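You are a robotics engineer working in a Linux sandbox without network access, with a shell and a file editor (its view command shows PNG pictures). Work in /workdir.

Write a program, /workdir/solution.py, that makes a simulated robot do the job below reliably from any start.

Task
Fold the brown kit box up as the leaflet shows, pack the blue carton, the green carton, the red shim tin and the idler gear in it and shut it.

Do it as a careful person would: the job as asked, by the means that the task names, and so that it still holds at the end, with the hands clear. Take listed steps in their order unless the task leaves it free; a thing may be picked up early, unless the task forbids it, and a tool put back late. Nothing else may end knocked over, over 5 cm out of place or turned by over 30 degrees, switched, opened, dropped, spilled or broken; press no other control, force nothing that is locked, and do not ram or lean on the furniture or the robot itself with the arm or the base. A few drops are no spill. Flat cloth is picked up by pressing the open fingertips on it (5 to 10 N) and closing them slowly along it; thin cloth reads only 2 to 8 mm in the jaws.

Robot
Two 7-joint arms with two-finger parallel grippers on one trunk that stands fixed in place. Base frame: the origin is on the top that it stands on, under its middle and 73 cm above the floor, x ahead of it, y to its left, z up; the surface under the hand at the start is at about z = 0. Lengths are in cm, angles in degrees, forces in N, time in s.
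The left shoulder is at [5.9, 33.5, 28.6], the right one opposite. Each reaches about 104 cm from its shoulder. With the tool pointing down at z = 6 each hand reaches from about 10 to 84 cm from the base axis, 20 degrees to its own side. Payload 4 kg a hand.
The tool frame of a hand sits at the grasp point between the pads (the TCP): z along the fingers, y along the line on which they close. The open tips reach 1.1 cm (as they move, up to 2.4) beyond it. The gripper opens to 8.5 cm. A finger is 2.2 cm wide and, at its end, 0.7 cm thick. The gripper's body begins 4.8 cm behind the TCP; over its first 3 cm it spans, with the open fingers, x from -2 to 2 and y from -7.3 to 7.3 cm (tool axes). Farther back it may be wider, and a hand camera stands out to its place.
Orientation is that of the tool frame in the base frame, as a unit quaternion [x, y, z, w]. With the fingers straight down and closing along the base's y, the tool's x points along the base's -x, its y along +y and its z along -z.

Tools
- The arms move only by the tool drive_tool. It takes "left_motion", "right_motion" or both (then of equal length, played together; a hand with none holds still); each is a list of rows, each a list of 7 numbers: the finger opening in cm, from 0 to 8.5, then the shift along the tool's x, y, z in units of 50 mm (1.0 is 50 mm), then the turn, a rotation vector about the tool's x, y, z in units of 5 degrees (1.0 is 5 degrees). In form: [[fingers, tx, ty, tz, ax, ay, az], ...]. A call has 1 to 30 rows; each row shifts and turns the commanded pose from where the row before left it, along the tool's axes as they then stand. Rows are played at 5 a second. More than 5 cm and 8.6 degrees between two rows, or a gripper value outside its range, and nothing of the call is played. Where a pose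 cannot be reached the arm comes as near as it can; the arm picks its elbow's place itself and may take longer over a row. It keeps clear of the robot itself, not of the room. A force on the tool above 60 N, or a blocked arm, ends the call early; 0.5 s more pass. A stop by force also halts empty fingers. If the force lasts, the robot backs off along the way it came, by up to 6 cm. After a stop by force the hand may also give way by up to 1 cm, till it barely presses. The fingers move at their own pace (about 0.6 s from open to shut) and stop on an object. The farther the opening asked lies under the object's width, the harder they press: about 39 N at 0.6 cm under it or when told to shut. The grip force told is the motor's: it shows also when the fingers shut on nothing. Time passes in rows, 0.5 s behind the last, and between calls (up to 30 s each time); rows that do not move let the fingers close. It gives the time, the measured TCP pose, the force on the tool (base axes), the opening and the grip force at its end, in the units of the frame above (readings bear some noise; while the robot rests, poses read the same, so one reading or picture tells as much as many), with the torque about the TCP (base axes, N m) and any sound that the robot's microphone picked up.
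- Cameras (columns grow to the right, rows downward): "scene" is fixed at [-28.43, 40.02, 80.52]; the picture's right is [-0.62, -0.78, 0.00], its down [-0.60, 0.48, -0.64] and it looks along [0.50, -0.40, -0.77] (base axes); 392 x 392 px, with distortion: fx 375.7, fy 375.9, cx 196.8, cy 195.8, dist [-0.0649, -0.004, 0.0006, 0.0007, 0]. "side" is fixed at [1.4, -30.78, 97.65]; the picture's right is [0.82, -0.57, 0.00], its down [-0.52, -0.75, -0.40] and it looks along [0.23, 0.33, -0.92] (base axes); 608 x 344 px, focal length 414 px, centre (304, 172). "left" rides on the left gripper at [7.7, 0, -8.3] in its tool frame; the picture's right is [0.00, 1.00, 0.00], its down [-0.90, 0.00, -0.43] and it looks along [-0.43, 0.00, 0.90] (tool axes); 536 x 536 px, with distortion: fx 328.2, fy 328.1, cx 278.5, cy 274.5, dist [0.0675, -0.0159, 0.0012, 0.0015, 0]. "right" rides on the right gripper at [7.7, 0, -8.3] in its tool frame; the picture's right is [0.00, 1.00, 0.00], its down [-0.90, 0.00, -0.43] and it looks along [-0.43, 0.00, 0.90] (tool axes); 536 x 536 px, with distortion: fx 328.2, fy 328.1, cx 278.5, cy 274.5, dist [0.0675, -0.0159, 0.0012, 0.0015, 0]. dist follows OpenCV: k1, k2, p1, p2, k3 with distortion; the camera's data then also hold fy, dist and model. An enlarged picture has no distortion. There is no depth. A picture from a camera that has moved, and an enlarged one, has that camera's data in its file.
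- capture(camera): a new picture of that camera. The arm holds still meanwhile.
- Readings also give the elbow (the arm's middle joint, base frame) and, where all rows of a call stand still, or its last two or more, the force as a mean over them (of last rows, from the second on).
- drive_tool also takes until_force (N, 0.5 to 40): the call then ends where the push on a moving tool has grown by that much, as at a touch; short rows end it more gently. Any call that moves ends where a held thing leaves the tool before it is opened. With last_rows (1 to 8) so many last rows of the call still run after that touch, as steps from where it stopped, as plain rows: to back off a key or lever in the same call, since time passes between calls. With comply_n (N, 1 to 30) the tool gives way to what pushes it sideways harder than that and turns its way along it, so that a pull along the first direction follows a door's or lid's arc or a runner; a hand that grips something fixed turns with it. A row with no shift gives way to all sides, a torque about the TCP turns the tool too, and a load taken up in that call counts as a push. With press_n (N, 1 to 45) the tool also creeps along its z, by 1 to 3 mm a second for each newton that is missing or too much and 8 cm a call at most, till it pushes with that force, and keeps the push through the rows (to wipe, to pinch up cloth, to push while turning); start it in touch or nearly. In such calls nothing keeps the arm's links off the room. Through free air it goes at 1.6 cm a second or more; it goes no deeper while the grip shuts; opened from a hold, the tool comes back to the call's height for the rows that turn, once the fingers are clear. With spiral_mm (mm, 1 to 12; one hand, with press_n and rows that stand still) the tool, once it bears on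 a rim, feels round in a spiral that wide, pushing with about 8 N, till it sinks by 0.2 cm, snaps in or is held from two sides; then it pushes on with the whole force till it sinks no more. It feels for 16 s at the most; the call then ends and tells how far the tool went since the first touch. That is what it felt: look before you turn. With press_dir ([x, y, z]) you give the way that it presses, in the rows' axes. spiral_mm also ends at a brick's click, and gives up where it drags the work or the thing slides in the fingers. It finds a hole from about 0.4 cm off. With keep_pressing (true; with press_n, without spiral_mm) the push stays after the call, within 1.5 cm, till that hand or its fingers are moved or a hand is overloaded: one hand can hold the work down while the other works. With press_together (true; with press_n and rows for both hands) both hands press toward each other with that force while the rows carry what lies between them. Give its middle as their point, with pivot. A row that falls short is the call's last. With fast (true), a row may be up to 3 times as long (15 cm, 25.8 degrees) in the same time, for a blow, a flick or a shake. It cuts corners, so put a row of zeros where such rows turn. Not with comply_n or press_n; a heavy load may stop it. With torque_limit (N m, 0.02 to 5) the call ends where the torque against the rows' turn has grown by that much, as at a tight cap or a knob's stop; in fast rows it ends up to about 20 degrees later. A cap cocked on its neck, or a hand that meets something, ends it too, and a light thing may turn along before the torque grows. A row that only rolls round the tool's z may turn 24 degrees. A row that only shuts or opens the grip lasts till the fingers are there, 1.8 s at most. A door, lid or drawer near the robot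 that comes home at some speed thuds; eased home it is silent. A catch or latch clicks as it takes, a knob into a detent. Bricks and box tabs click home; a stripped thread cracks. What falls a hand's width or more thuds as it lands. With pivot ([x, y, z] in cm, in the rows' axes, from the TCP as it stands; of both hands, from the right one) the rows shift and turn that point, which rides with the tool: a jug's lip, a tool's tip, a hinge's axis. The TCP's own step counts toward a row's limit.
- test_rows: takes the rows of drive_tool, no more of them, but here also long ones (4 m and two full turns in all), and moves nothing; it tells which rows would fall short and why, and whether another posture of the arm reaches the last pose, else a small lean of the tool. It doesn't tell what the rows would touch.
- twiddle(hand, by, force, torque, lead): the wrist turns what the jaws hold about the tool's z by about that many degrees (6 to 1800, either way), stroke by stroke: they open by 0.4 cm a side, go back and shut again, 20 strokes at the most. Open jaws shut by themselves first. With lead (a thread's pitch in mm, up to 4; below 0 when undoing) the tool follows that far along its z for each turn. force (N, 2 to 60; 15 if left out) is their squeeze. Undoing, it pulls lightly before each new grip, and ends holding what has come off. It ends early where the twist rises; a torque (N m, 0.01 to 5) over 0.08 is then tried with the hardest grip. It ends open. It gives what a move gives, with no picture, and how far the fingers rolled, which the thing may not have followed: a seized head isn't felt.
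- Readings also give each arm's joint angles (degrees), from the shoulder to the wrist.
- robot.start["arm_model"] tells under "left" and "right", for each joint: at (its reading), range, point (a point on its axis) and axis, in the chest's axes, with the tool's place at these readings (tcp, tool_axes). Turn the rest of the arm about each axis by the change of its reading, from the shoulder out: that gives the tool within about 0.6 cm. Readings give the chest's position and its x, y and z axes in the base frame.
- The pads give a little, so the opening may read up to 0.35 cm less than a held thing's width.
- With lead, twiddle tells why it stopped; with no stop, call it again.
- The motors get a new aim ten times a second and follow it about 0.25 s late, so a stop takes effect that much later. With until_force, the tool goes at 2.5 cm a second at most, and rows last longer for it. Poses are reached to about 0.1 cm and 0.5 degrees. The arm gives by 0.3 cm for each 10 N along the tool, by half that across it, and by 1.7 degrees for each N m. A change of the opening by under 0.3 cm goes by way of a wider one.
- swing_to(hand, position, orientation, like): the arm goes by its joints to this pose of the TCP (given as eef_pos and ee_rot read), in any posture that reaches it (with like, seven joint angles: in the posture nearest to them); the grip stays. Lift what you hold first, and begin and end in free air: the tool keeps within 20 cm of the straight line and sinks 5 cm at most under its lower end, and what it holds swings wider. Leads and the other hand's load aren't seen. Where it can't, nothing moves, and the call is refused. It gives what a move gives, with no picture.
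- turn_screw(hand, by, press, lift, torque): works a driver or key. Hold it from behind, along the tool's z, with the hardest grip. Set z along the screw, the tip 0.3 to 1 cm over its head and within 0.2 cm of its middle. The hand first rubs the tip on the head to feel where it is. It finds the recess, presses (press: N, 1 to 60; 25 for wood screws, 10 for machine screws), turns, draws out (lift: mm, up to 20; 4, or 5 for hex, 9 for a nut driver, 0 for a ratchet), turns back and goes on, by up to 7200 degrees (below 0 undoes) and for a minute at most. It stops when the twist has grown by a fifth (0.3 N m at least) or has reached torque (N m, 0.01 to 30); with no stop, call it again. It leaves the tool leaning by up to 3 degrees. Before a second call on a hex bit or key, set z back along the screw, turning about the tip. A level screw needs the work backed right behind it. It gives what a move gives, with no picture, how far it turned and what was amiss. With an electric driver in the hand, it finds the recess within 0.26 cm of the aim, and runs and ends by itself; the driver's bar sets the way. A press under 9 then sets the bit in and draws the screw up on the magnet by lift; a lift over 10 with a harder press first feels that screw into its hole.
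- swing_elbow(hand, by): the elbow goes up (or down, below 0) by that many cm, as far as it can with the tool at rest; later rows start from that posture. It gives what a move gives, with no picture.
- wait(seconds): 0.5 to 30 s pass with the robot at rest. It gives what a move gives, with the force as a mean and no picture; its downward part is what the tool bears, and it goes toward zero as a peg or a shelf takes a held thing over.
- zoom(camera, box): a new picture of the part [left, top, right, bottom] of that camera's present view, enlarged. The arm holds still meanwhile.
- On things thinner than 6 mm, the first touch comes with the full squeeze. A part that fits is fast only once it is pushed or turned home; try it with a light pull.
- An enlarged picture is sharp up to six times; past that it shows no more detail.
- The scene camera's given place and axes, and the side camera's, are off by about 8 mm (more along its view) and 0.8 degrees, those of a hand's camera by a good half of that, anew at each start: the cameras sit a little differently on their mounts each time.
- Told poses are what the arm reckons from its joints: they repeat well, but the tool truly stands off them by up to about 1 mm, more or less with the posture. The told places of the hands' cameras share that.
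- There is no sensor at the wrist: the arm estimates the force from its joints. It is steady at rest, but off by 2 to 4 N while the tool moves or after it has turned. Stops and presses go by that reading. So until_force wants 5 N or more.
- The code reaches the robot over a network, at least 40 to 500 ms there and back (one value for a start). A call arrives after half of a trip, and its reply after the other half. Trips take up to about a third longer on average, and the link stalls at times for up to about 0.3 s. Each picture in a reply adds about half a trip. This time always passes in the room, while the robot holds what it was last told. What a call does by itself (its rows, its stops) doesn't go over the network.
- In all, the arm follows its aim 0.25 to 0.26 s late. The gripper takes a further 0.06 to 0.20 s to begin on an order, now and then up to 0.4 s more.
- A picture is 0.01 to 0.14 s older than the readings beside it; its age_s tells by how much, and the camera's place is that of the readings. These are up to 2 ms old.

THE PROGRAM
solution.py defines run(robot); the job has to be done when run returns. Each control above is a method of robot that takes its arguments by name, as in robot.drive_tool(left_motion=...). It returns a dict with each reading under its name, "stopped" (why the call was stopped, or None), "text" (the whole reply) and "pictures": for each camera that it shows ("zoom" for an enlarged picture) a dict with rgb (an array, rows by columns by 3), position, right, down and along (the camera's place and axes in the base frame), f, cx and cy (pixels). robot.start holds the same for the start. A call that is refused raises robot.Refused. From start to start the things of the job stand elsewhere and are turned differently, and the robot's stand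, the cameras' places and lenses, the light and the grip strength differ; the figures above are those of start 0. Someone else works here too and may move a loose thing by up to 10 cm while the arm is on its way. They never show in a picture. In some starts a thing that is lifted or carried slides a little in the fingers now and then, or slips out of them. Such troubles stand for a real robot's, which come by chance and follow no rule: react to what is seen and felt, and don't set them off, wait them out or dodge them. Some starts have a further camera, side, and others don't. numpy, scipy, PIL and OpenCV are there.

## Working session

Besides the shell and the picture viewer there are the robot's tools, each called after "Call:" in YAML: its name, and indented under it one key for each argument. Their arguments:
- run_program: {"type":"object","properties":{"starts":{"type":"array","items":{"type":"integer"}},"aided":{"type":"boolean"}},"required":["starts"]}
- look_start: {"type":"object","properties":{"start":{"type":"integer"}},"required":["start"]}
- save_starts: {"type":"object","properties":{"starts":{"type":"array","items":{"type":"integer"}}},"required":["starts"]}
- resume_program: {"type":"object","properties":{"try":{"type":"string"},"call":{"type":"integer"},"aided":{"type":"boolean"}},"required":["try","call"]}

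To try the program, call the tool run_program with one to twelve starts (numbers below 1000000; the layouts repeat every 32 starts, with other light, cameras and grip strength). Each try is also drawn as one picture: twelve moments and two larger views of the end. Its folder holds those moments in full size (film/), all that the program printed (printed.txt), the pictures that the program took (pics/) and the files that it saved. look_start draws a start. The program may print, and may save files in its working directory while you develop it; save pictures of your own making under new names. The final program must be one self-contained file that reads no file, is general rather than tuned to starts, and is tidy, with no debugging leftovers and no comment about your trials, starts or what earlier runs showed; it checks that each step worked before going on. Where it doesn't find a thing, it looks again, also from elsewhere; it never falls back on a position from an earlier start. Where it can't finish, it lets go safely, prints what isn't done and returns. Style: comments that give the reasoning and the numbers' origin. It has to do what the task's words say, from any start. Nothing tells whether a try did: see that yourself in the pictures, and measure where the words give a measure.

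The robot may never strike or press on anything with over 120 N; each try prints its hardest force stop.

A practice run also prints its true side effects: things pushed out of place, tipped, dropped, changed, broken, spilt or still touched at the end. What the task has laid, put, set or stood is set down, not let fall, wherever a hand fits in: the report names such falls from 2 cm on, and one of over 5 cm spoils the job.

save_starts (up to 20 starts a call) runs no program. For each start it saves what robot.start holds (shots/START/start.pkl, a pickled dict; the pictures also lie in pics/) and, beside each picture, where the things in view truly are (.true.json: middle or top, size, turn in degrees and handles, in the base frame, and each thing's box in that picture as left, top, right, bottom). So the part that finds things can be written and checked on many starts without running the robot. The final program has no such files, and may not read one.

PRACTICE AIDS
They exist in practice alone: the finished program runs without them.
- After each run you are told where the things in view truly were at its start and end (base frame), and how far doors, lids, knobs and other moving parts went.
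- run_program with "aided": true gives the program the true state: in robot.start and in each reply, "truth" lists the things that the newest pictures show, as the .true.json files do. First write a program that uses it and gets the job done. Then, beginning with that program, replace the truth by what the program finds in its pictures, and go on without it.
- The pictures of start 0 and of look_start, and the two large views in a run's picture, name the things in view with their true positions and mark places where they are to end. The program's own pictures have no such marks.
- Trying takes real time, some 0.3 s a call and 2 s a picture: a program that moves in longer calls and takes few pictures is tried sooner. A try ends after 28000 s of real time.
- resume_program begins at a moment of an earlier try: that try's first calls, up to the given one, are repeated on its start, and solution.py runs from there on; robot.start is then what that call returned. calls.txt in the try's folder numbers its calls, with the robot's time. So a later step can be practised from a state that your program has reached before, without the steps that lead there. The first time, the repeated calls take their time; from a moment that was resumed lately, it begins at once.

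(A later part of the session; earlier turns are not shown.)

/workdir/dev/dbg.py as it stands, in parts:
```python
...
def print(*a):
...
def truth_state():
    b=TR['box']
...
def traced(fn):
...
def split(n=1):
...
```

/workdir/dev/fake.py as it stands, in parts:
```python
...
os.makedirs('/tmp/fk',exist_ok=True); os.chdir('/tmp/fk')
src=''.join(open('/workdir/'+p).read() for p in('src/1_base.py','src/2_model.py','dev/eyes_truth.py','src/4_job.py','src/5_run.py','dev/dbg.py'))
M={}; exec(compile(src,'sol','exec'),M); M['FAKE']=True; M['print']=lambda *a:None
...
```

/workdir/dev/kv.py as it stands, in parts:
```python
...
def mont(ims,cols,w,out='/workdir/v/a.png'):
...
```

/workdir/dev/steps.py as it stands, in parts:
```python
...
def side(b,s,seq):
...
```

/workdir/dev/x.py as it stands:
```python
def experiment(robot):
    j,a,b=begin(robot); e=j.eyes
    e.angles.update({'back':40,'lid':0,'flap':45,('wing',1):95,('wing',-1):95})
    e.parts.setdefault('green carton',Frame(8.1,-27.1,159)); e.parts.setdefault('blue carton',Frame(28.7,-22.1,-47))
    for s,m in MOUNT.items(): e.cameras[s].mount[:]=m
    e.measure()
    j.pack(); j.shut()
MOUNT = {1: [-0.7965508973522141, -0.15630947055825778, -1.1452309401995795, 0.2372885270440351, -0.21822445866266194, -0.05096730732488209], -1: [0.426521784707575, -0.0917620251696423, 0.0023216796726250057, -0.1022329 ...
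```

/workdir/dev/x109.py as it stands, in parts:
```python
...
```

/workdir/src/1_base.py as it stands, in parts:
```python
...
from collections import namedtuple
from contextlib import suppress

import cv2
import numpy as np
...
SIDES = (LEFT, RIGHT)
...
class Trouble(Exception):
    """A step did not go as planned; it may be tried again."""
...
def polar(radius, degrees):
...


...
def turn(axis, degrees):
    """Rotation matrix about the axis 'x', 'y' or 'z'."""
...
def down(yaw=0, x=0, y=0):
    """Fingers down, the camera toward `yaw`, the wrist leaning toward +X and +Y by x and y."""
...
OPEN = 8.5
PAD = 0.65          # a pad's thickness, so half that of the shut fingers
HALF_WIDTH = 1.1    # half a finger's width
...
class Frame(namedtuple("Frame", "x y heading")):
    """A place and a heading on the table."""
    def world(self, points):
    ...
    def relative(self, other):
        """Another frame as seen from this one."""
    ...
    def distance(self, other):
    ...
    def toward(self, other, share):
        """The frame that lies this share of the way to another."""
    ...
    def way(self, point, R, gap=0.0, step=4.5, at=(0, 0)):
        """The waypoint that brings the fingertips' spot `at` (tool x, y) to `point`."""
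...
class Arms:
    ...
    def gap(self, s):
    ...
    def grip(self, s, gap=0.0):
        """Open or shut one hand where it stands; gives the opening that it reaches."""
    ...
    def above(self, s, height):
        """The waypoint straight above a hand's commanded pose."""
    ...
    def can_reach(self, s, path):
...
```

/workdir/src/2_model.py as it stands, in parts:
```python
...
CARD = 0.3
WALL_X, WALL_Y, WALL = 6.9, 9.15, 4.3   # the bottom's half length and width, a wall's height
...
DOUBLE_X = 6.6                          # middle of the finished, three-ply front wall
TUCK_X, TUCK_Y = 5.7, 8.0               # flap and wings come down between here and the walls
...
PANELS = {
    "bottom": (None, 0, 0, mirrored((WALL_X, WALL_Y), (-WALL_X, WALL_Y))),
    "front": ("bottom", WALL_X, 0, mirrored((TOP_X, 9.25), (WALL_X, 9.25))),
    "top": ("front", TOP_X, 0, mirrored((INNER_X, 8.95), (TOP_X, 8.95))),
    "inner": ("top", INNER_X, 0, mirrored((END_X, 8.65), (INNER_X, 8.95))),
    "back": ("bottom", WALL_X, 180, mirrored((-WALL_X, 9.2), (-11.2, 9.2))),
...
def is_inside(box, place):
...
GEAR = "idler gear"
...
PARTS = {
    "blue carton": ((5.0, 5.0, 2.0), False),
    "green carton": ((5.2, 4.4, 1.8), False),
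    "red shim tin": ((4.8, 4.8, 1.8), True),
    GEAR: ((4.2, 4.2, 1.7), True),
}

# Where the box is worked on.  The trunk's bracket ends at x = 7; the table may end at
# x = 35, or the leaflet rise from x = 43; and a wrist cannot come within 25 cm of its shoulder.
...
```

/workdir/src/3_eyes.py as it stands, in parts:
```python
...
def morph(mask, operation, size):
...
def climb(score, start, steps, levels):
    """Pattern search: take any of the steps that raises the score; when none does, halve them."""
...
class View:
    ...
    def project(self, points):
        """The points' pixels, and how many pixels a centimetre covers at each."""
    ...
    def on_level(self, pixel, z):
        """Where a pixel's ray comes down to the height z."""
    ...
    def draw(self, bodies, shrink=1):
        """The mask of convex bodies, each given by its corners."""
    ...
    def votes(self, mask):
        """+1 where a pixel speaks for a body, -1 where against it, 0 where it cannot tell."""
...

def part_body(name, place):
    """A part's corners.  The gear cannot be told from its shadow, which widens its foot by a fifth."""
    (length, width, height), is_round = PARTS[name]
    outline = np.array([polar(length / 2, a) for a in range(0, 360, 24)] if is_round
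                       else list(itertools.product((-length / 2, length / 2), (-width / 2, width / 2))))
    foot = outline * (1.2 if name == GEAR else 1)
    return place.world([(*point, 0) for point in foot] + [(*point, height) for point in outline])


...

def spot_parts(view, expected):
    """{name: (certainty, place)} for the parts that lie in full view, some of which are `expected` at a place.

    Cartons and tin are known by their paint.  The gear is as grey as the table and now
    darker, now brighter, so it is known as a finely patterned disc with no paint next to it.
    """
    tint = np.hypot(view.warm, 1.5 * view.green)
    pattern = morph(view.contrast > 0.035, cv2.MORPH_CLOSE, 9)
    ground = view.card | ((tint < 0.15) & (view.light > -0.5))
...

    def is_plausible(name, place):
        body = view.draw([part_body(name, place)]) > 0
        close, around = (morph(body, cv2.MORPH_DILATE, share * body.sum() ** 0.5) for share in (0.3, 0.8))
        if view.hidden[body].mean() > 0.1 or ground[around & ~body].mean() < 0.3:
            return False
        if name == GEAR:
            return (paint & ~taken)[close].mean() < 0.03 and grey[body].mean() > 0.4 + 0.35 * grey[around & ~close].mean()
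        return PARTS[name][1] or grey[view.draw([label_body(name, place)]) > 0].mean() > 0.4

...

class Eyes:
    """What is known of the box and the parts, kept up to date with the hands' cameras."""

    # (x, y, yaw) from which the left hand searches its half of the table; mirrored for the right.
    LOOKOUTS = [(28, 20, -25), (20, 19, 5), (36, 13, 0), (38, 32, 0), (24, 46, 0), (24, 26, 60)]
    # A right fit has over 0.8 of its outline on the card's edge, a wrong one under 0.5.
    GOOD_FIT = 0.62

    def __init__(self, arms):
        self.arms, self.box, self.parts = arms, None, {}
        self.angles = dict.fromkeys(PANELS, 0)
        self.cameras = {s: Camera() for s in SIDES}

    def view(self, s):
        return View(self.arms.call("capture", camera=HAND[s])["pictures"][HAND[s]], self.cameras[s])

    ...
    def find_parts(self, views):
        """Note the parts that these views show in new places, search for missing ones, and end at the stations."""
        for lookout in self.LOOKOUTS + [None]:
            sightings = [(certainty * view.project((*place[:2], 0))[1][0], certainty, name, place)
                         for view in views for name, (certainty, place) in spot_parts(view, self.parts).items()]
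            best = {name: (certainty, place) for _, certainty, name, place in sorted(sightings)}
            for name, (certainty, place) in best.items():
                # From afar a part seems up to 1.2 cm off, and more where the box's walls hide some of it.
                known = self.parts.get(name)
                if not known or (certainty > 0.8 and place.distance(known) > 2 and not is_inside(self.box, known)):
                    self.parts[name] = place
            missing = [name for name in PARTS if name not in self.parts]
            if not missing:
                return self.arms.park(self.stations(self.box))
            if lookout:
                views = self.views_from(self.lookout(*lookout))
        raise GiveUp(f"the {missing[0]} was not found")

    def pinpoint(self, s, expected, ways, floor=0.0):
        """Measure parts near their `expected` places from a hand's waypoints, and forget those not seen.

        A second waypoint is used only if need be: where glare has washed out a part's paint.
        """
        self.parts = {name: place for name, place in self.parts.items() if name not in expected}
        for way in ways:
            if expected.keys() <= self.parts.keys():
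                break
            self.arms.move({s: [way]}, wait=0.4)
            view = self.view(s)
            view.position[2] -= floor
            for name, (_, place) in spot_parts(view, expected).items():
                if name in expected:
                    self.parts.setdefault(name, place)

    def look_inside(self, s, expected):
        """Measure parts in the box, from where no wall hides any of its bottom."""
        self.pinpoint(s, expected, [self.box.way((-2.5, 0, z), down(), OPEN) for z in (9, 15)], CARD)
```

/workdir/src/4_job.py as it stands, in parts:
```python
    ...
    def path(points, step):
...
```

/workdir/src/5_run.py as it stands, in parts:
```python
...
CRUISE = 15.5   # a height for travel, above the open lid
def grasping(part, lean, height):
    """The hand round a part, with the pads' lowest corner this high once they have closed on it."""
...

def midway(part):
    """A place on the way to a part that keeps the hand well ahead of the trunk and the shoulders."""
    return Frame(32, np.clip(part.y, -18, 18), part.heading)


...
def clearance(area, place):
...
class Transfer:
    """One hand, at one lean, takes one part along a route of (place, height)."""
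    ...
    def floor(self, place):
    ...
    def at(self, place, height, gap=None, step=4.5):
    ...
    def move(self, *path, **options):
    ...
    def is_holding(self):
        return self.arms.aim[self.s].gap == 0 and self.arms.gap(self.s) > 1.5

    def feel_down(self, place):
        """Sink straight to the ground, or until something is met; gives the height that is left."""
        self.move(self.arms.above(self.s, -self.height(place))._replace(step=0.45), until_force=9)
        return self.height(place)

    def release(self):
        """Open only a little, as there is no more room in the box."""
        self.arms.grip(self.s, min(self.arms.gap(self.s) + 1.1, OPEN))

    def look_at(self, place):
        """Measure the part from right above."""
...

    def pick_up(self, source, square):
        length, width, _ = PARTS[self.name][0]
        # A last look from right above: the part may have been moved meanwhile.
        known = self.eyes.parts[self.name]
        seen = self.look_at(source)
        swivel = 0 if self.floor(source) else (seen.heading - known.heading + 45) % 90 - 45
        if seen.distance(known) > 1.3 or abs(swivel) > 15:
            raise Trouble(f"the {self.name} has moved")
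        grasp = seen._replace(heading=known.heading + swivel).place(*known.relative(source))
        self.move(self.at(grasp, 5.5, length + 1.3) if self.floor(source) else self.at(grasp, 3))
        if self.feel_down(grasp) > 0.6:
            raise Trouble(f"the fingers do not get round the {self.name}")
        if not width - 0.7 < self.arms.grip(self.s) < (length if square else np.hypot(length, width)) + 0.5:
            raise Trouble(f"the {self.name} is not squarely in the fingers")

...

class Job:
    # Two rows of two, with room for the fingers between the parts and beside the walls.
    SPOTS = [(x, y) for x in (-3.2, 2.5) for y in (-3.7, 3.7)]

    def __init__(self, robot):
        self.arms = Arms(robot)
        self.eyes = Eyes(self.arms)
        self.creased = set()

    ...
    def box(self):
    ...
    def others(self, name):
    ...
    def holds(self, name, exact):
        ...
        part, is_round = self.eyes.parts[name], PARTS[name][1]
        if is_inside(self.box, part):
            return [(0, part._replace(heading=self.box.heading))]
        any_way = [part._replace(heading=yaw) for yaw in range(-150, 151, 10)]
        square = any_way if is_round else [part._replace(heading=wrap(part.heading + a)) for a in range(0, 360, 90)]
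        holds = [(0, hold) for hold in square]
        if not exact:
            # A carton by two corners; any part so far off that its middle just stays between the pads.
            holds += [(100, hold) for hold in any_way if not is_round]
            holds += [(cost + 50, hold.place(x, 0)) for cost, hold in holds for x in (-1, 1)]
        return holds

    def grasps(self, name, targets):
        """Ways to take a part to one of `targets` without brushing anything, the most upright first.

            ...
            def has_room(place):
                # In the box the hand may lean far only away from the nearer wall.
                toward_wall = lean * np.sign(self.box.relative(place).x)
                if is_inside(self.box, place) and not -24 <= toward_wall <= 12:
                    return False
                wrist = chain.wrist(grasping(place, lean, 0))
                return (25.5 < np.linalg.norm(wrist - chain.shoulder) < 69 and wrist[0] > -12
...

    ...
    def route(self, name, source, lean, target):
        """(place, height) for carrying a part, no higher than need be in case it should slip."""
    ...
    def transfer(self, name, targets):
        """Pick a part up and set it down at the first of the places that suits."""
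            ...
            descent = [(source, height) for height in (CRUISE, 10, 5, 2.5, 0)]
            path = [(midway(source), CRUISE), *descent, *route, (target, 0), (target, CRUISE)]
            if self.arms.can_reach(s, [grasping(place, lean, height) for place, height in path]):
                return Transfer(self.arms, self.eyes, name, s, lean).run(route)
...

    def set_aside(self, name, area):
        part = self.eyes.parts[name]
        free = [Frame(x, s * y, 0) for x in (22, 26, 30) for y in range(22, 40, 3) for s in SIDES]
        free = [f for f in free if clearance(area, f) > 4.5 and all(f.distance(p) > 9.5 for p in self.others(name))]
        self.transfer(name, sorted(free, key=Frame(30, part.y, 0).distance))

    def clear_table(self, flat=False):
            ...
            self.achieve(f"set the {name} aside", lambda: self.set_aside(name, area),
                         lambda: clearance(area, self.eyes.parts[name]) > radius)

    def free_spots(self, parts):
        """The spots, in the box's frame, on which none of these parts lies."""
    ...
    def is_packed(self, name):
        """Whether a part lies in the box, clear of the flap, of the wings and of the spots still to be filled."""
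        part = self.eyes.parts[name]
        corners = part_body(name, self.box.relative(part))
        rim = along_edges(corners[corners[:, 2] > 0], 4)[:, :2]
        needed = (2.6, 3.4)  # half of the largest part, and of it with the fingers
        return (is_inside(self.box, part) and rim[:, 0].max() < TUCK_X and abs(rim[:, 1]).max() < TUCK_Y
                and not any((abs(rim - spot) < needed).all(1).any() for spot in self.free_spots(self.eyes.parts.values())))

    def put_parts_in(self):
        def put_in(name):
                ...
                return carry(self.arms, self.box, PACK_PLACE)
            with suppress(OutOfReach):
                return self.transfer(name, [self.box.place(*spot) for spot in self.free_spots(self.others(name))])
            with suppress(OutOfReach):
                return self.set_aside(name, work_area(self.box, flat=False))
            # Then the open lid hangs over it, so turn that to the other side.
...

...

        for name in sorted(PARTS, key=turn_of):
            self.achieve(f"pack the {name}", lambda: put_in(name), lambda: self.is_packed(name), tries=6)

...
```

```bash
cd /workdir && cp solution.py final_080.py && cp -r src src_080 && ls runs/080_start114/pics | grep png | tr '\n' ' '; grep -n capture runs/080_start114/calls.txt | tr '\n' ' '
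```

```text
000_left.png 000_right.png 000_scene.png 000_side.png 006_left.png 007_right.png 009_left.png 011_right.png 019_left.png 020_right.png 030_left.png 031_right.png 041_left.png 042_right.png 052_left.png 053_right.png 062_left.png 063_right.png 079_left.png 080_right.png 098_left.png 099_right.png 108_left.png 109_right.png 118_left.png 119_right.png 127_left.png 128_right.png 177_left.png 178_right.png 188_left.png 189_right.png 197_left.png 209_left.png 210_right.png 217_left.png 227_left.png 230_left.png 231_right.png 238_right.png 248_right.png 251_left.png 252_right.png 260_left.png 269_left.png 272_left.png 273_right.png 281_right.png 291_right.png 295_left.png 296_right.png 303_left.png 313_left.png 317_left.png 318_right.png 326_left.png 327_right.png 332_left.png 334_left.png 335_right.png 351_left.png 352_right.png 365_left.png 366_right.png 378_left.png 379_right.png 394_left.png 395_right.png 408_left.png 409_right.png 4:4 18.2 s capture 5:5 18.5 s capture 7:7 22.0 s capture 8:8 22.3 s capture 14:14 36.8 s capture 15:15 37.2 s capture 22:22 57.5 s capture 23:23 57.8 s capture 30:30 77.8 s capture 31:31 78.2 s capture 38:38 94.7 s capture 39:39 95.1 s capture 46:46 111.7 s capture 47:47 112.0 s capture 58:58 153.2 s capture 59:59 153.5 s capture 74:74 189.8 s capture 75:75 190.1 s capture 83:83 203.9 s capture 84:84 204.2 s capture 91:91 217.9 s capture 92:92 218.2 s capture 99:99 232.1 s capture 100:100 232.5 s capture 143:143 333.2 s capture 144:144 333.6 s capture 153:153 349.1 s capture 154:154 349.5 s capture 161:161 359.7 s capture 172:172 379.1 s capture 173:173 379.4 s capture 180:180 389.4 s capture 189:189 406.5 s capture 192:192 410.7 s capture 193:193 411.1 s capture 200:200 420.9 s capture 209:209 437.1 s capture 212:212 441.5 s capture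 213:213 441.8 s capture 220:220 453.1 s capture 229:229 469.5 s capture 232:232 473.8 s capture 233:233 474.1 s capture 240:240 483.9 s capture 249:249 500.0 s capture 253:253 506.4 s capture 254:254 506.7 s capture 261:261 516.8 s capture 270:270 532.5 s capture 274:274 539.2 s capture 275:275 539.5 s capture 283:283 553.6 s capture 284:284 554.0 s capture 288:288 560.8 s capture 290:290 564.4 s capture 291:291 564.8 s capture 306:306 599.3 s capture 307:307 599.7 s capture 319:319 624.2 s capture 320:320 624.5 s capture 332:332 649.2 s capture 333:333 649.5 s capture 347:347 678.1 s capture 348:348 678.4 s capture 360:360 703.2 s capture 361:361 703.6 s capture 
```

View /workdir/runs/080_start114/film.png

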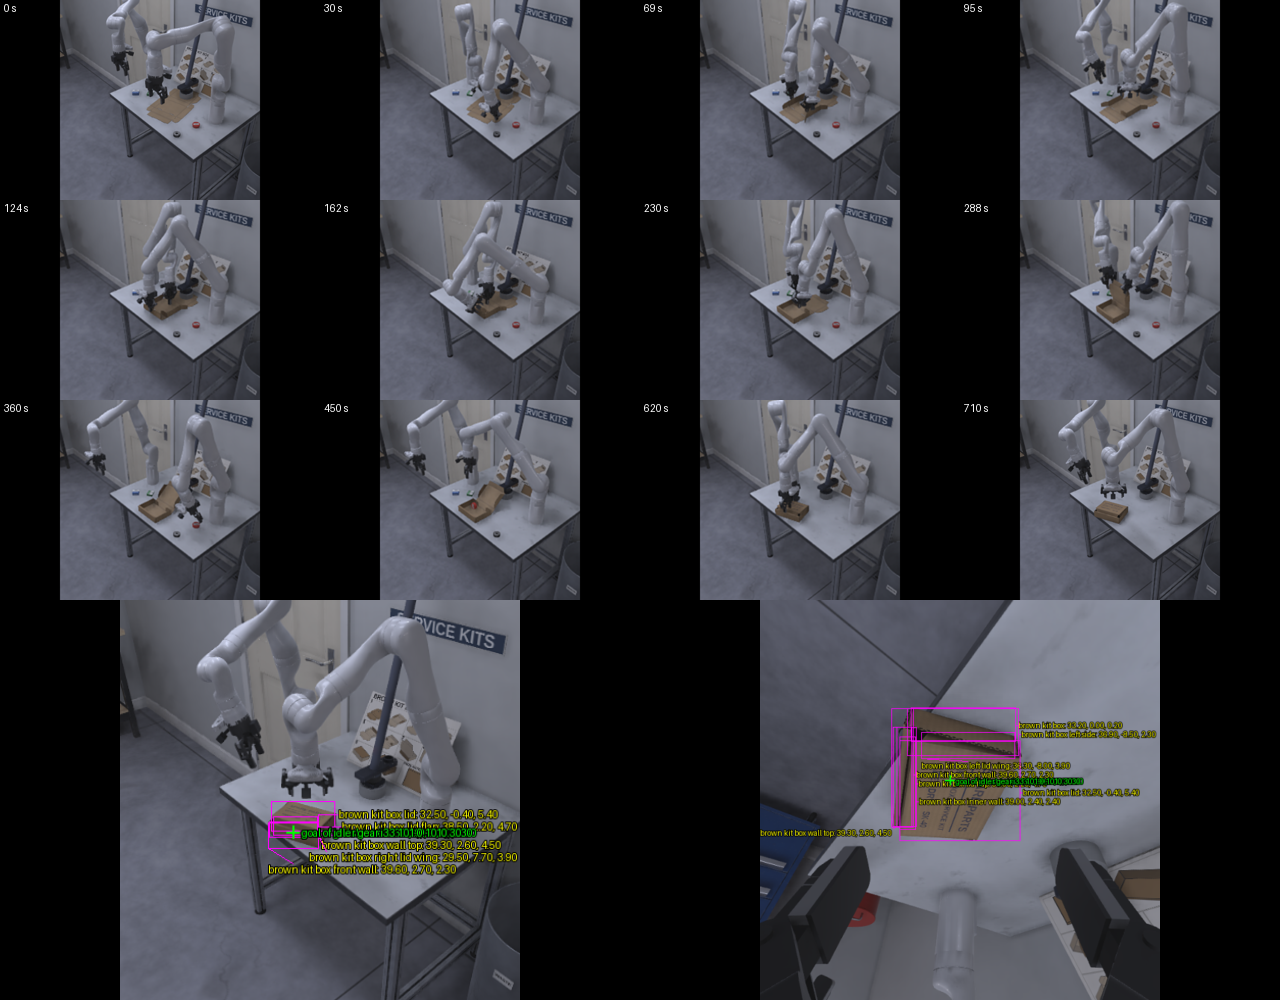

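```bash
cd /workdir && cat > dev/pv.py <<'EOF'
import sys,cv2; sys.path.insert(0,'/workdir/dev')
from kv import mont
import glob
mont([cv2.imread(glob.glob(f'/workdir/runs/{sys.argv[1]}/pics/{n}_*.png')[0])[...,::-1] for n in sys.argv[4:]],int(sys.argv[2]),int(sys.argv[3]))
EOF
python3 dev/pv.py 080_start114 4 380 197 209 210 227 248 269 291 332; sed -n 160,172p runs/080_start114/calls.txt
```

```text
160 359.5 s drive_tool
161 359.7 s capture
162 360.8 s drive_tool
163 362.9 s drive_tool
164 365.1 s drive_tool
165 367.9 s drive_tool
166 370.2 s drive_tool
167 373.1 s drive_tool
168 374.2 s drive_tool
169 375.3 s drive_tool
170 376.3 s drive_tool
171 378.9 s drive_tool
172 379.1 s capture
```

View /workdir/v/a.png

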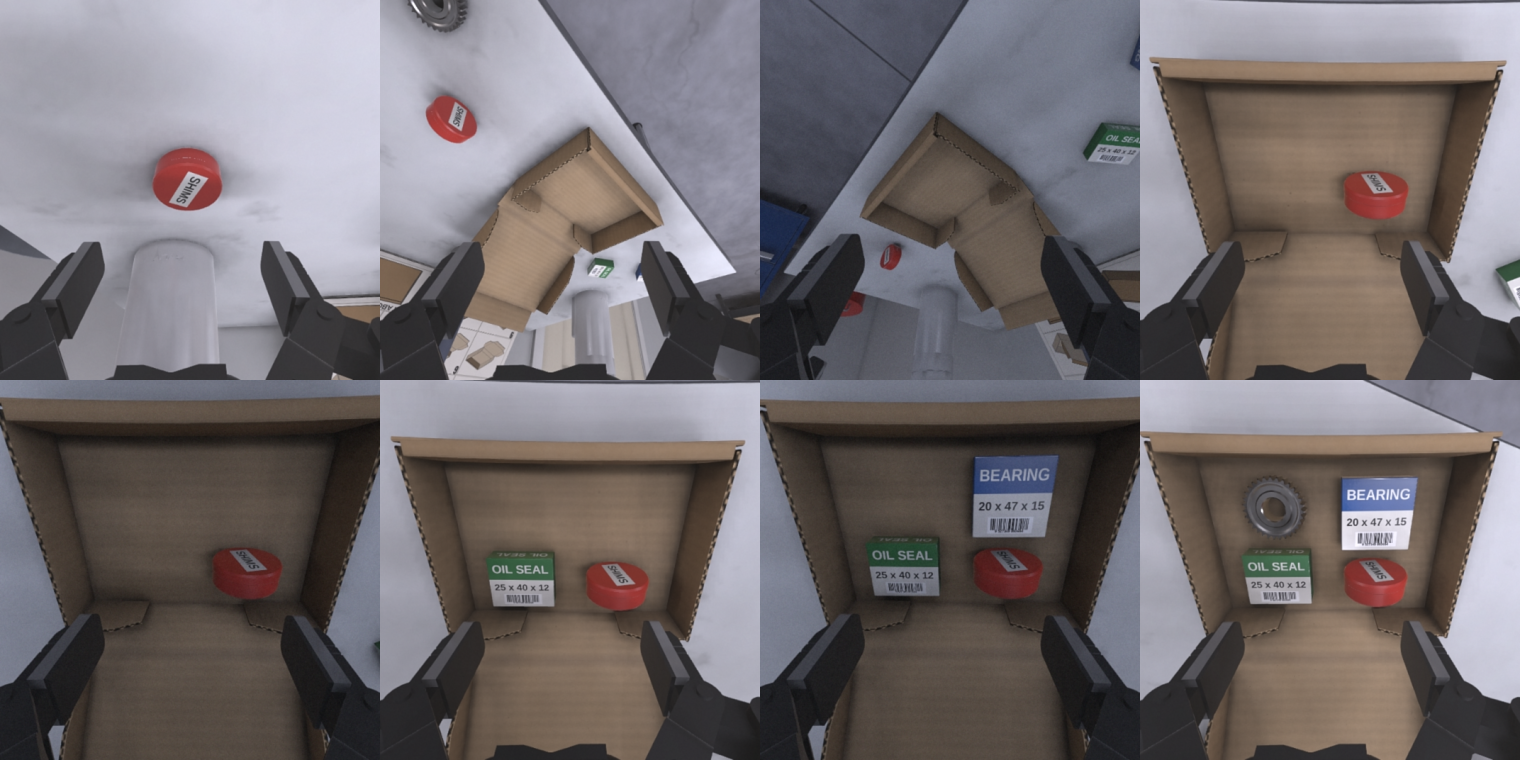

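```bash
cd /workdir && python3 - <<'EOF'
def sub(p,a,b):
    t=open(p).read(); assert t.count(a)==1,(p,a,t.count(a)); open(p,'w').write(t.replace(a,b))
def between(p,a,b,new):
    t=open(p).read(); i=t.index(a); j=t.index(b,i); open(p,'w').write(t[:i]+new+t[j:])
sub('src/1_base.py','from contextlib import suppress\n','from contextlib import suppress\nfrom functools import lru_cache\n')
sub('src/2_model.py','''# Where the box is worked on.''','''# The attitudes in which a part may rest: the tilt of its top toward X, and its turn about its own axis.
RIGHT_WAY_UP = [(0, 0)]
LEVEL = RIGHT_WAY_UP + [(180, 0)]
ANYHOW = LEVEL + list(itertools.product((30, 60, 90, 135), (0, 90, 180, 270)))


@lru_cache(maxsize=None)
def part_shape(name, tilt=0, spin=0):
    """The corners of a part and those of its label, in its own frame.

    A carton's white label is its top, but for a band of 42 per cent along one long side.
    The lying gear cannot be told from its shadow, which widens its foot by a fifth.
    """
    (length, width, height), is_round = PARTS[name]
    outline = np.array([polar(length / 2, a) for a in range(0, 360, 24)] if is_round
                       else list(itertools.product((-length / 2, length / 2), (-width / 2, width / 2))))
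    foot = outline * (1.2 if name == GEAR and not tilt else 1)
    label = [] if is_round else itertools.product((-length / 2, length / 2), (-width / 2, 0.08 * width))
    points = np.array([(*p, -height / 2) for p in foot] + [(*p, height / 2) for p in (*outline, *label)])
    points = points @ (turn("y", tilt) @ turn("z", spin)).T
    return np.split(points - (0, 0, points[:, 2].min()), [2 * len(outline)])


# Where the box is worked on.''')
between('src/3_eyes.py','def part_body(','def spot_parts(','''def part_masks(view, name, place, attitude):
    """What a part covers in a picture, and what its label does if that faces the camera."""
    body, label = (place.world(corners) for corners in part_shape(name, *attitude))
    shows = len(label) and (view.position - label[0]) @ (turn("z", place.heading) @ turn("y", attitude[0]))[:, 2] > 0
    return view.draw([body]), view.draw([label] if shows else [])


''')
sub('src/3_eyes.py','def spot_parts(view, expected):','def spot_parts(view, expected, attitudes):')
between('src/3_eyes.py','    def is_plausible(name, place):','class Eyes:','''    def is_plausible(name, body, label):
        close, around = (morph(body, cv2.MORPH_DILATE, share * body.sum() ** 0.5) for share in (0.3, 0.8))
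        if view.hidden[body].mean() > 0.1 or ground[around & ~body].mean() < 0.3:
            return False
        if name == GEAR:
            return (paint & ~taken)[close].mean() < 0.03 and grey[body].mean() > 0.4 + 0.35 * grey[around & ~close].mean()
        return grey[label].sum() >= 0.4 * label.sum()

    for name, (_, is_round) in PARTS.items():
        mask = morph(colours[name] & ~taken, cv2.MORPH_CLOSE, 7 if is_round else lettering)
        mask = morph(ndimage.binary_fill_holes(mask), cv2.MORPH_OPEN, 13) if is_round else morph(mask, cv2.MORPH_OPEN, 3)
        evidence = mask, mask | (pattern & ~paint & ~taken), white
        least = 0.15 if not is_round else 0.3 if attitudes[name] == ANYHOW else 0.5  # of its area when it lies flat
        count, _, stats, middles = cv2.connectedComponentsWithStats(np.uint8(mask))
        for i in range(1, count):
            middle = view.on_level(middles[i], 1)
            area = view.draw([part_shape(name)[0] + (*middle[:2], 0)]).sum()
            on_table = -9 < middle[0] < 52 and abs(middle[1]) < 56
            if on_table and area > 500 and least < stats[i, cv2.CC_STAT_AREA] / area < 1.8:
                certainty, place, masks = fit_part(view, name, middle, evidence, expected.get(name), attitudes[name])
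                if certainty > found.get(name, (0.72 if is_round else 0.45,))[0] and is_plausible(name, *masks):
                    found[name], covered = (certainty, place), masks[0]
        if name in found:
            taken |= morph(covered, cv2.MORPH_DILATE, 7)
    return found


def fit_part(view, name, near, evidence, expected, attitudes):
    """Lay a part's model on the masks of its colour, of anything solid and of anything white.

    Gives the overlap with its colour, its place, and the masks of its body and its label.
    """
    is_round = PARTS[name][1]
    (column, row), reach = np.int32(view.project(near)[0][0]), int(7 * view.project(near)[1][0])
    window = np.s_[max(row - reach, 0):row + reach, max(column - reach, 0):column + reach]
    colour, solid, white = (view.votes(mask)[window] for mask in evidence)

    def search(start, attitude, size, levels):
        def score(values):
            body, label = (mask[window] for mask in part_masks(view, name, Frame(*values), attitude))
            return ((body & ~label) * colour).sum() + (0 if is_round else 0.5 * (body * solid + label * white).sum())

        steps = size * np.diag([1, 1, 20])[:2 if is_round and attitude in LEVEL else 3]
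        return *climb(score, start, steps, levels), attitude

    def likelihood(result):
        """With a neighbour beside a carton's band, its label might lie on either side: 3 cm apart."""
        value, place, attitude = result
        surprise = min(expected.distance(Frame(*place)), 3) if expected else 0
        return value * (1 - 0.12 * surprise - 0.05 * (attitude not in LEVEL))

    rough = [search((*near[:2], heading), attitude, 0.8, 2) for attitude in attitudes if not (is_round and attitude[1])
             for heading in range(0, 360, 360 if is_round and attitude in LEVEL else 60)]
    _, best, attitude = search(*max(rough, key=likelihood)[1:], 0.2, 3)
    body, label = (mask > 0 for mask in part_masks(view, name, Frame(*best), attitude))
    seen, painted = evidence[0] & morph(body, cv2.MORPH_DILATE, reach / 3), body & ~label
    return (seen & painted).sum() / max((seen | painted).sum(), 1), Frame(*best), (body, label)


''')
sub('src/3_eyes.py','''        self.angles = dict.fromkeys(PANELS, 0)
''','''        self.angles, self.attitudes = dict.fromkeys(PANELS, 0), dict.fromkeys(PARTS, RIGHT_WAY_UP)
''')
sub('src/3_eyes.py','''    def view(self, s):
''','''    def may_be_tipped(self, name):
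        return self.attitudes[name] == ANYHOW

    def view(self, s):
''')
sub('src/3_eyes.py','''            sightings = [(certainty * view.project((*place[:2], 0))[1][0], certainty, name, place)
                         for view in views for name, (certainty, place) in spot_parts(view, self.parts).items()]
''','''            sightings = [(certainty * view.project((*place[:2], 0))[1][0], certainty, name, place) for view in views
                         for name, (certainty, place) in spot_parts(view, self.parts, self.attitudes).items()]
''')
sub('src/3_eyes.py','spot_parts(view, expected).items()','spot_parts(view, expected, self.attitudes).items()')
sub('src/3_eyes.py','''        """Measure parts in the box, from where no wall hides any of its bottom."""
        self.pinpoint(s, expected, [self.box.way((-2.5, 0, z), down(), OPEN) for z in (9, 15)], CARD)
''','''        """Measure parts in the box, and their neighbours, from where no wall hides any of its bottom."""
        neighbours = {name: place for name, place in self.parts.items()
                      if name not in expected and is_inside(self.box, place)}
        self.pinpoint(s, {**neighbours, **expected}, [self.box.way((-2.5, 0, z), down(), OPEN) for z in (9, 15)], CARD)
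        self.parts = {**neighbours, **self.parts}
''')

between('src/5_run.py','    def feel_down(self','    def release(self','''    def feel_down(self, place, height=0):
        """Sink straight to a height, or until something is met; gives the height that is reached."""
        self.move(self.arms.above(self.s, height - self.height(place))._replace(step=0.45), until_force=9)
        return self.height(place)

''')
between('src/5_run.py','    def pick_up(self','class Job:','''    def approach(self, source):
        """Look from right above, as the part may have been moved meanwhile; gives the corrected hold."""
        known, seen = self.eyes.parts[self.name], self.look_at(source)
        swivel = (seen.heading - known.heading + 45) % 90 - 45
        if seen.distance(known) > 1.3 or abs(swivel) > 15:
            raise Trouble(f"the {self.name} has moved")
        hold = seen._replace(heading=known.heading + swivel).place(*known.relative(source))
        self.move(self.at(hold, 5.5, narrow_opening(self.name) if self.floor(source) else OPEN))
        return hold

    def is_tipped(self, hold):
        """Shut the fingers just above the height of a lying part: they catch one that stands or leans."""
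        opening = self.arms.aim[self.s].gap
        if self.feel_down(hold, 2.2) > 2.8:
            raise Trouble(f"the fingers do not get round the {self.name}")
        caught = self.arms.grip(self.s) > 1
        self.arms.grip(self.s, opening)
        return caught

    def pick_up(self, hold, square, tipped):
        length, width, height = PARTS[self.name][0]
        if self.feel_down(hold) > (2.3 if tipped else 0.6):
            raise Trouble(f"the fingers do not get round the {self.name}")
        least, most = height if tipped else width, length if square else np.hypot(length, width)
        if not least - 0.7 < self.arms.grip(self.s) < most + 0.5:
            raise Trouble(f"the {self.name} is not squarely in the fingers")

    def take_along(self, route):
        """Carry the part and lower it; gives the height at which it met something."""
        hanging = self.height(route[0][0])
        first, *rest = (self.at(place, height + hanging) for place, height in route)
        self.move(first._replace(step=2), *rest)
        height = self.feel_down(route[-1][0]) if self.is_holding() else None
        if not self.is_holding():
            del self.eyes.parts[self.name]
            self.eyes.attitudes[self.name] = ANYHOW
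            raise Trouble(f"the {self.name} slipped out")
        return height

    def lay_flat(self, part):
        """Push a part that stands on edge over backward, which leaves its label on top."""
        before, beyond = (part.place(x, 0)._replace(heading=0) for x in (3.5, -1))
        self.move(self.at(before, 6, 0), wait=0.6)
        self.feel_down(before, 3)
        self.move(self.at(beyond, 3, step=0.5))

    def run(self, route):
        source, target = route[0][0], route[-1][0]
        self.move(self.at(midway(source), CRUISE), self.at(source, CRUISE))
        here = source
        try:
            hold = self.approach(source)
            fallen = self.eyes.may_be_tipped(self.name)
            tipped = fallen and self.is_tipped(hold)
            self.pick_up(hold, self.floor(target) > 0, tipped)
            if self.take_along(route) > 0.8 and self.floor(target):
                self.take_along(route[::-1])  # it sits so far off in the fingers that it meets a wall or a neighbour
            else:
                here = target
            self.release()
            if fallen and not tipped:
                self.eyes.attitudes[self.name] = LEVEL
            seen = self.look_at(here)
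            if tipped:
                self.lay_flat(seen)
                self.look_at(here)
        finally:
            if self.is_holding():
                self.feel_down(here)
                self.release()
            self.move(self.arms.above(self.s, CRUISE - self.height(here)), self.at(midway(here), CRUISE))


''')
sub('src/5_run.py','''def midway(part):''','''def narrow_opening(name):
    """How far the fingers open round a part in the box."""
    return PARTS[name][0][0] + 1.3


def midway(part):''')
sub('src/5_run.py','self.arms.gap(self.s) > 1.5','self.arms.gap(self.s) > 1')
sub('src/5_run.py','''        if is_inside(self.box, part):
            return [(0, part._replace(heading=self.box.heading))]
''','')
sub('src/5_run.py','''        return holds

''','''        if is_inside(self.box, part):
            holds = [(cost + 200 * self.crowding(name, hold), hold) for cost, hold in holds]
        return holds

    def crowding(self, name, hold):
        """By how much, in the box, the fingers' backs would overlap the walls and their tips the other parts."""
        half = narrow_opening(name) / 2
        backs = [self.box.relative(hold.place(x, s * (half + 1.9))) for x in (-HALF_WIDTH, HALF_WIDTH) for s in SIDES]
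        overlaps = [max(abs(x) - DOUBLE_X, abs(y) - WALL_Y) for x, y, _ in backs]
        overlaps += [3.5 - hold.place(0, s * (half + PAD)).distance(part) for part in self.others(name) for s in SIDES]
        return max(0, *overlaps)

''')
sub('src/5_run.py','''                toward_wall = lean * np.sign(self.box.relative(place).x)
                if is_inside(self.box, place) and not -24 <= toward_wall <= 12:
                    return False
''','''                toward_wall = lean * np.sign(self.box.relative(place).x)
                if is_inside(self.box, place) and (lean if place is source else not -24 <= toward_wall <= 12):
                    return False
''')
sub('src/5_run.py','''            path = [(midway(source), CRUISE), *descent, *route, (target, 0), (target, CRUISE)]
''','''            pushes = [(target.place(*polar(4, a)), 3) for a in range(0, 360, 90) if self.eyes.may_be_tipped(name)]
            path = [(midway(source), CRUISE), *descent, *route, (target, 0), *pushes, (target, CRUISE)]
''')
sub('src/5_run.py','''        free = [Frame(x, s * y, 0) for x in (22, 26, 30) for y in range(22, 40, 3) for s in SIDES]
''','''        rows = (22, 26) if self.eyes.may_be_tipped(name) else (22, 26, 30)  # laid flat, it must not pass the table's edge
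        free = [Frame(x, s * y, 0) for x in rows for y in range(22, 40, 3) for s in SIDES]
''')
sub('src/5_run.py','''                         lambda: clearance(area, self.eyes.parts[name]) > radius)''','''                         lambda: clearance(area, self.eyes.parts[name]) > radius, tries=6)''')
sub('src/5_run.py','''        corners = part_body(name, self.box.relative(part))
''','''        corners = self.box.relative(part).world(part_shape(name)[0])
''')
sub('src/5_run.py','''        return (is_inside(self.box, part) and rim[:, 0].max() < TUCK_X and abs(rim[:, 1]).max() < TUCK_Y
                and not any((abs(rim - spot) < needed).all(1).any() for spot in self.free_spots(self.eyes.parts.values())))
''','''        blocks = any((abs(rim - spot) < needed).all(1).any() for spot in self.free_spots(self.eyes.parts.values()))
        return (is_inside(self.box, part) and rim[:, 0].max() < TUCK_X and abs(rim[:, 1]).max() < TUCK_Y
                and not blocks and not self.eyes.may_be_tipped(name))
''')
sub('src/5_run.py','''            with suppress(OutOfReach):
                return self.transfer(name, [self.box.place(*spot) for spot in self.free_spots(self.others(name))])
''','''            with suppress(OutOfReach):
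                if not self.eyes.may_be_tipped(name):
                    return self.transfer(name, [self.box.place(*spot) for spot in self.free_spots(self.others(name))])
''')
sub('src/5_run.py','lambda: self.is_packed(name), tries=6)','lambda: self.is_packed(name), tries=10)')
EOF
cat > dev/drop.py <<'EOF'
# injected drops, for practising the recovery
DROPS={'n':0,'per':1,'done':{}}
_take=Transfer.take_along
def take_along(self,route):
    rng=DROPS.setdefault('rng',np.random.default_rng(int(1000*abs(self.eyes.cameras[1].mount).sum())+SEED))
    if not self.floor(route[-1][0]) or DROPS['done'].get(self.name,0)>=DROPS['per']: return _take(self,route)
    DROPS['done'][self.name]=DROPS['done'].get(self.name,0)+1
    a,s=self.arms,self.s; mid,tgt=route[-2][0],route[-1][0]
    self.move(*(self.at(*p) for p in route[:-1]))
    kind=rng.choice(['tilt','wall'],p=[PT,1-PT]); h=route[-1][1]
    if kind=='wall':
        y=rng.uniform(6.5,11.5); here=mid.toward(tgt,(abs(mid.y)-y)/abs(mid.y-tgt.y))
        self.move(self.at(here,h)); a.grip(s,OPEN)
    else:
        here=mid.toward(tgt,min(rng.choice([0,0,rng.uniform(0,1.5),1]),1)); h=max(h,7)
        for _ in range(20):
            pl=here._replace(heading=rng.choice([-1,1])*rng.uniform(110,170)); ln=max(self.lean-rng.uniform(75,90),-85)
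            path=[grasping(here,self.lean,h+3),grasping(here._replace(heading=(here.heading+pl.heading)/2),0,h+3),grasping(pl,0,h+3),grasping(pl,ln,h+3),grasping(pl,ln,h-1.5 if abs(here.y)<17 or pl.heading*here.y>0 else 2.5)]
            if a.can_reach(s,path): break
        path=[w._replace(gap=0) for w in path]
        self.move(*path); a.grip(s,OPEN)
        self.move(*(w._replace(gap=OPEN) for w in path[::-1]))
    self.move(a.above(s,3)); a.grip(s,0)
    del self.eyes.parts[self.name]; self.eyes.attitudes[self.name]=ANYHOW
    G['dropped']=self.name
    raise Trouble('DROP '+kind)
Transfer.take_along=take_along
_state=state
def state(tag):
    j=G.get('job')
    for n in PARTS:
        if j and n in TR and j.eyes.attitudes[n]!=RIGHT_WAY_UP and (n==G.get('dropped') or j.eyes.may_be_tipped(n)):
            t=TR[n]; p=j.eyes.parts.get(n)
            tag+=f" <{n[0]}{f(j.box.local(t['centre']))} tilt{t['tilt']} {'?'*j.eyes.may_be_tipped(n)} err{np.hypot(p.x-t['centre'][0],p.y-t['centre'][1]) if p else -1:.1f}>"
    _state(tag)
for n_ in ('is_tipped','lay_flat'): setattr(Transfer,n_,traced(getattr(Transfer,n_)))
_ach=Job.achieve
def achieve(self,what,*a,**k):
    try: _ach(self,what,*a,**k)
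    except GiveUp as e:
        if not what.startswith('pack') or not GO_ON: raise
        print('GIVEUP',e)
        for n,p in truth_state()[2].items(): self.eyes.parts.setdefault(n,p)
Job.achieve=achieve
SEED=0; PT=.7; GO_ON=False
EOF
cp dev/x109.py dev/x.py; sed -i 's/j.pack(); j.shut()/j.put_parts_in()/' dev/x.py; cat dev/drop.py >> dev/x.py; echo "PT=1; GO_ON=True" >> dev/x.py; ./mk dev/x.py; cat dev/vpin.py dev/vall.py | head -70
```

```text
"""errors of pin views; montage of the bad ones"""
exec(open('/workdir/dev/vis.py').read())
from collections import defaultdict
R=defaultdict(list); ims=[]; _f=fit_part; last={}
def fit_part(view,name,near,colour,*a):
    r=_f(view,name,near,colour,*a); last.setdefault(name,[]).append((r,colour)); return r
for d in sorted(os.path.dirname(p) for p in glob.glob(sys.argv[1]+"/mount.p")):
    m=cams(d)
    for f in [f for f in sorted(glob.glob(d+"/k*pin*.pkl")) if "all" not in f]:
        (v,),T=V(f,m); n=[n for n in PARTS if n.startswith(f.split('_')[-1][:-4])][0]
        if not T: continue
        p=Frame(*T[2][n]); inb=p.distance(Frame(*T[0]))<8
        v.position[2]-=.3*inb; last.clear(); F=spot_parts(v,{n:Frame(p.x+np.random.randn()*.4,p.y+np.random.randn()*.4,0)}); e=F[n][1].distance(p) if n in F else 9
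        R[n,bool(inb)].append((e,F[n][0] if n in F else 0))
        if e>float(os.environ.get('E',.55)):
            im=show(v); u=v.project((p.x,p.y,1))[0][0]; q=0
            if n in last:
                (q,g),c=max(last[n],key=lambda r:r[0][0]); overlay(v,im,[part_body(n,g)])
                for c in cv2.findContours(np.uint8(c),cv2.RETR_LIST,cv2.CHAIN_APPROX_NONE)[0]: cv2.polylines(im,[c],True,(255,0,0),1)
            im=cv2.getRectSubPix(im,(220,220),tuple(map(float,u.clip(0,535)))); cv2.putText(im,f'{d[-3:]} {n[0]} e{e:.1f} q{q:.2f}',(2,12),0,.45,(255,255,0)); ims.append(im)
for k,r in sorted(R.items()): r=np.array(r); ok=r[:,0]<9; print(k,len(r),'miss',(~ok).sum(),'mean',r[ok].mean(0),'max e',r[ok,0].max().round(2),'min q',r[ok,1].min().round(2))
if ims: mont(ims[:18],6,220)
exec(open('/workdir/dev/vis.py').read())
ims=[]
for d in sorted(os.path.dirname(p) for p in glob.glob(sys.argv[1]+"/mount.p")):
    m=cams(d)
    for f in sorted(glob.glob(d+'/k*pin_all.pkl')):
        (v,),T=V(f,m); v.position[2]-=.3
        E={n:Frame(*T[2][n]) for n in PARTS} if T else {}; F=spot_parts(v,E); im=show(v)
        if T: print(d[-3:],{n[0]:(np.round(np.array(Frame(*T[0]).relative(F[n][1]))-Frame(*T[0]).relative(E[n]),1)[:2].tolist(),round(float(F[n][0]),2)) for n in F})
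        for n in F: overlay(v,im,[part_body(n,F[n][1])])
        ims.append(im[:340,90:470])
mont(ims[:8],4,330)
```

Call:
resume_program:
  try: "075_start109"
  call: 193
  aided: true

```text
start 109: the program ran to its end; ended at 1630 s after 614 calls; force stops 0; side effects: kit seal was dropped, not set down; blue carton was let fall 3 cm into its place; green carton was let fall 5 cm into its place; picture: runs/081_start109/film.png
truly, at the start (base frame, cm): brown kit box middle [24.2, 5.0, 0.2], turned 109.0 degrees; blue carton middle [28.7, -22.1, 1.0], turned -47.0 degrees; brown kit box inside top [24.0, 5.0, 0.3], turned 109.0 degrees; green carton middle [11.2, -19.0, 0.9], turned 162.0 degrees; red shim tin middle [31.6, 29.0, 0.9], turned -112.0 degrees; idler gear middle [23.5, 24.6, 0.9], turned 50.0 degrees; brown kit box right front ear middle [29.4, 18.7, 0.2], turned to -0.0 degrees (shut 90.0, open 0.0); brown kit box inner wall middle [37.5, 9.5, 0.2], turned to 0.0 degrees (shut 90.0, open 0.0); brown kit box wall top middle [35.2, 8.7, 0.2], turned to -0.0 degrees (shut 90.0, open 0.0); brown kit box left front ear middle [36.6, -2.7, 0.2], turned to -0.0 degrees (shut 90.0, open 0.0); brown kit box front wall middle [32.8, 7.9, 0.2], turned to -0.0 degrees (shut 90.0, open 0.0); brown kit box left side middle [27.8, -5.7, 0.2], turned to 0.0 degrees (shut 90.0, open 0.0); brown kit box right side middle [20.6, 15.8, 0.2], turned to 0.0 degrees (shut 90.0, open 0.0); brown kit box left back ear middle [19.2, -8.5, 0.2], turned to 0.0 degrees (shut 90.0, open 0.0); brown kit box right back ear middle [12.1, 12.9, 0.2], turned to 0.0 degrees (shut 90.0, open 0.0); brown kit box back wall middle [15.6, 2.1, 0.2], turned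 to -0.0 degrees (shut 90.0, open 0.0)
truly, at the end (base frame, cm): brown kit box middle [29.5, -2.6, 0.2], turned 61.0 degrees; blue carton middle [24.3, -5.6, 3.6], turned 19.0 degrees; brown kit box inside top [29.4, -2.5, 0.3], turned 61.0 degrees; green carton middle [30.0, -5.0, 1.2], turned -55.0 degrees; red shim tin middle [28.5, 2.2, 1.2], turned 119.0 degrees; idler gear middle [20.6, 21.6, 0.9], turned -106.0 degrees; brown kit box wall top middle [35.3, -5.7, 4.5], turned to 82.6 degrees (shut 90.0, open 0.0); brown kit box right side middle [33.9, 5.5, 2.3], turned to 89.6 degrees (shut 90.0, open 0.0); brown kit box front wall middle [35.6, -5.9, 2.3], turned to 89.4 degrees (shut 90.0, open 0.0); brown kit box right lid wing middle [20.3, 12.2, 7.5], turned to 96.7 degrees (shut 90.0, open 0.0); brown kit box inner wall middle [35.0, -5.5, 2.4], turned to 96.3 degrees (shut 90.0, open 0.0); brown kit box right back ear middle [26.9, 6.5, 2.3], turned to 88.7 degrees (shut 90.0, open 0.0); brown kit box left side middle [25.1, -10.6, 2.3], turned to 88.8 degrees (shut 90.0, open 0.0); brown kit box back wall middle [21.9, 1.6, 1.4], turned to 33.9 degrees (shut 90.0, open 0.0); brown kit box lid middle [15.6, 5.0, 6.0], turned to -0.9 degrees (shut 90.0, open 0.0); brown kit box left back ear middle [20.4, -5.3, 2.3], turned to 88.0 degrees (shut 90.0, open 0.0)
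truly, parts that move: brown kit box right front ear turns from 90 (shut) to 0 (open) degrees: -0 at the start, -0 to 89.6 on the way, 89.5 at the end; brown kit box inner wall turns from 90 (shut) to 0 (open) degrees: 0 at the start, 0 to 97.5 on the way, 96.3 at the end; brown kit box wall top turns from 90 (shut) to 0 (open) degrees: -0 at the start, -0 to 85.2 on the way, 82.6 at the end; brown kit box left front ear turns from 90 (shut) to 0 (open) degrees: -0 at the start, -0 to 89.5 on the way, 89.5 at the end; brown kit box front wall turns from 90 (shut) to 0 (open) degrees: -0 at the start, -0 to 89.7 on the way, 89.4 at the end; brown kit box left side turns from 90 (shut) to 0 (open) degrees: 0 at the start, 0 to 89 on the way, 88.8 at the end; brown kit box right side turns from 90 (shut) to 0 (open) degrees: 0 at the start, 0 to 89.6 on the way, 89.6 at the end; brown kit box left back ear turns from 90 (shut) to 0 (open) degrees: 0 at the start, 0 to 90.5 on the way, 88 at the end
```

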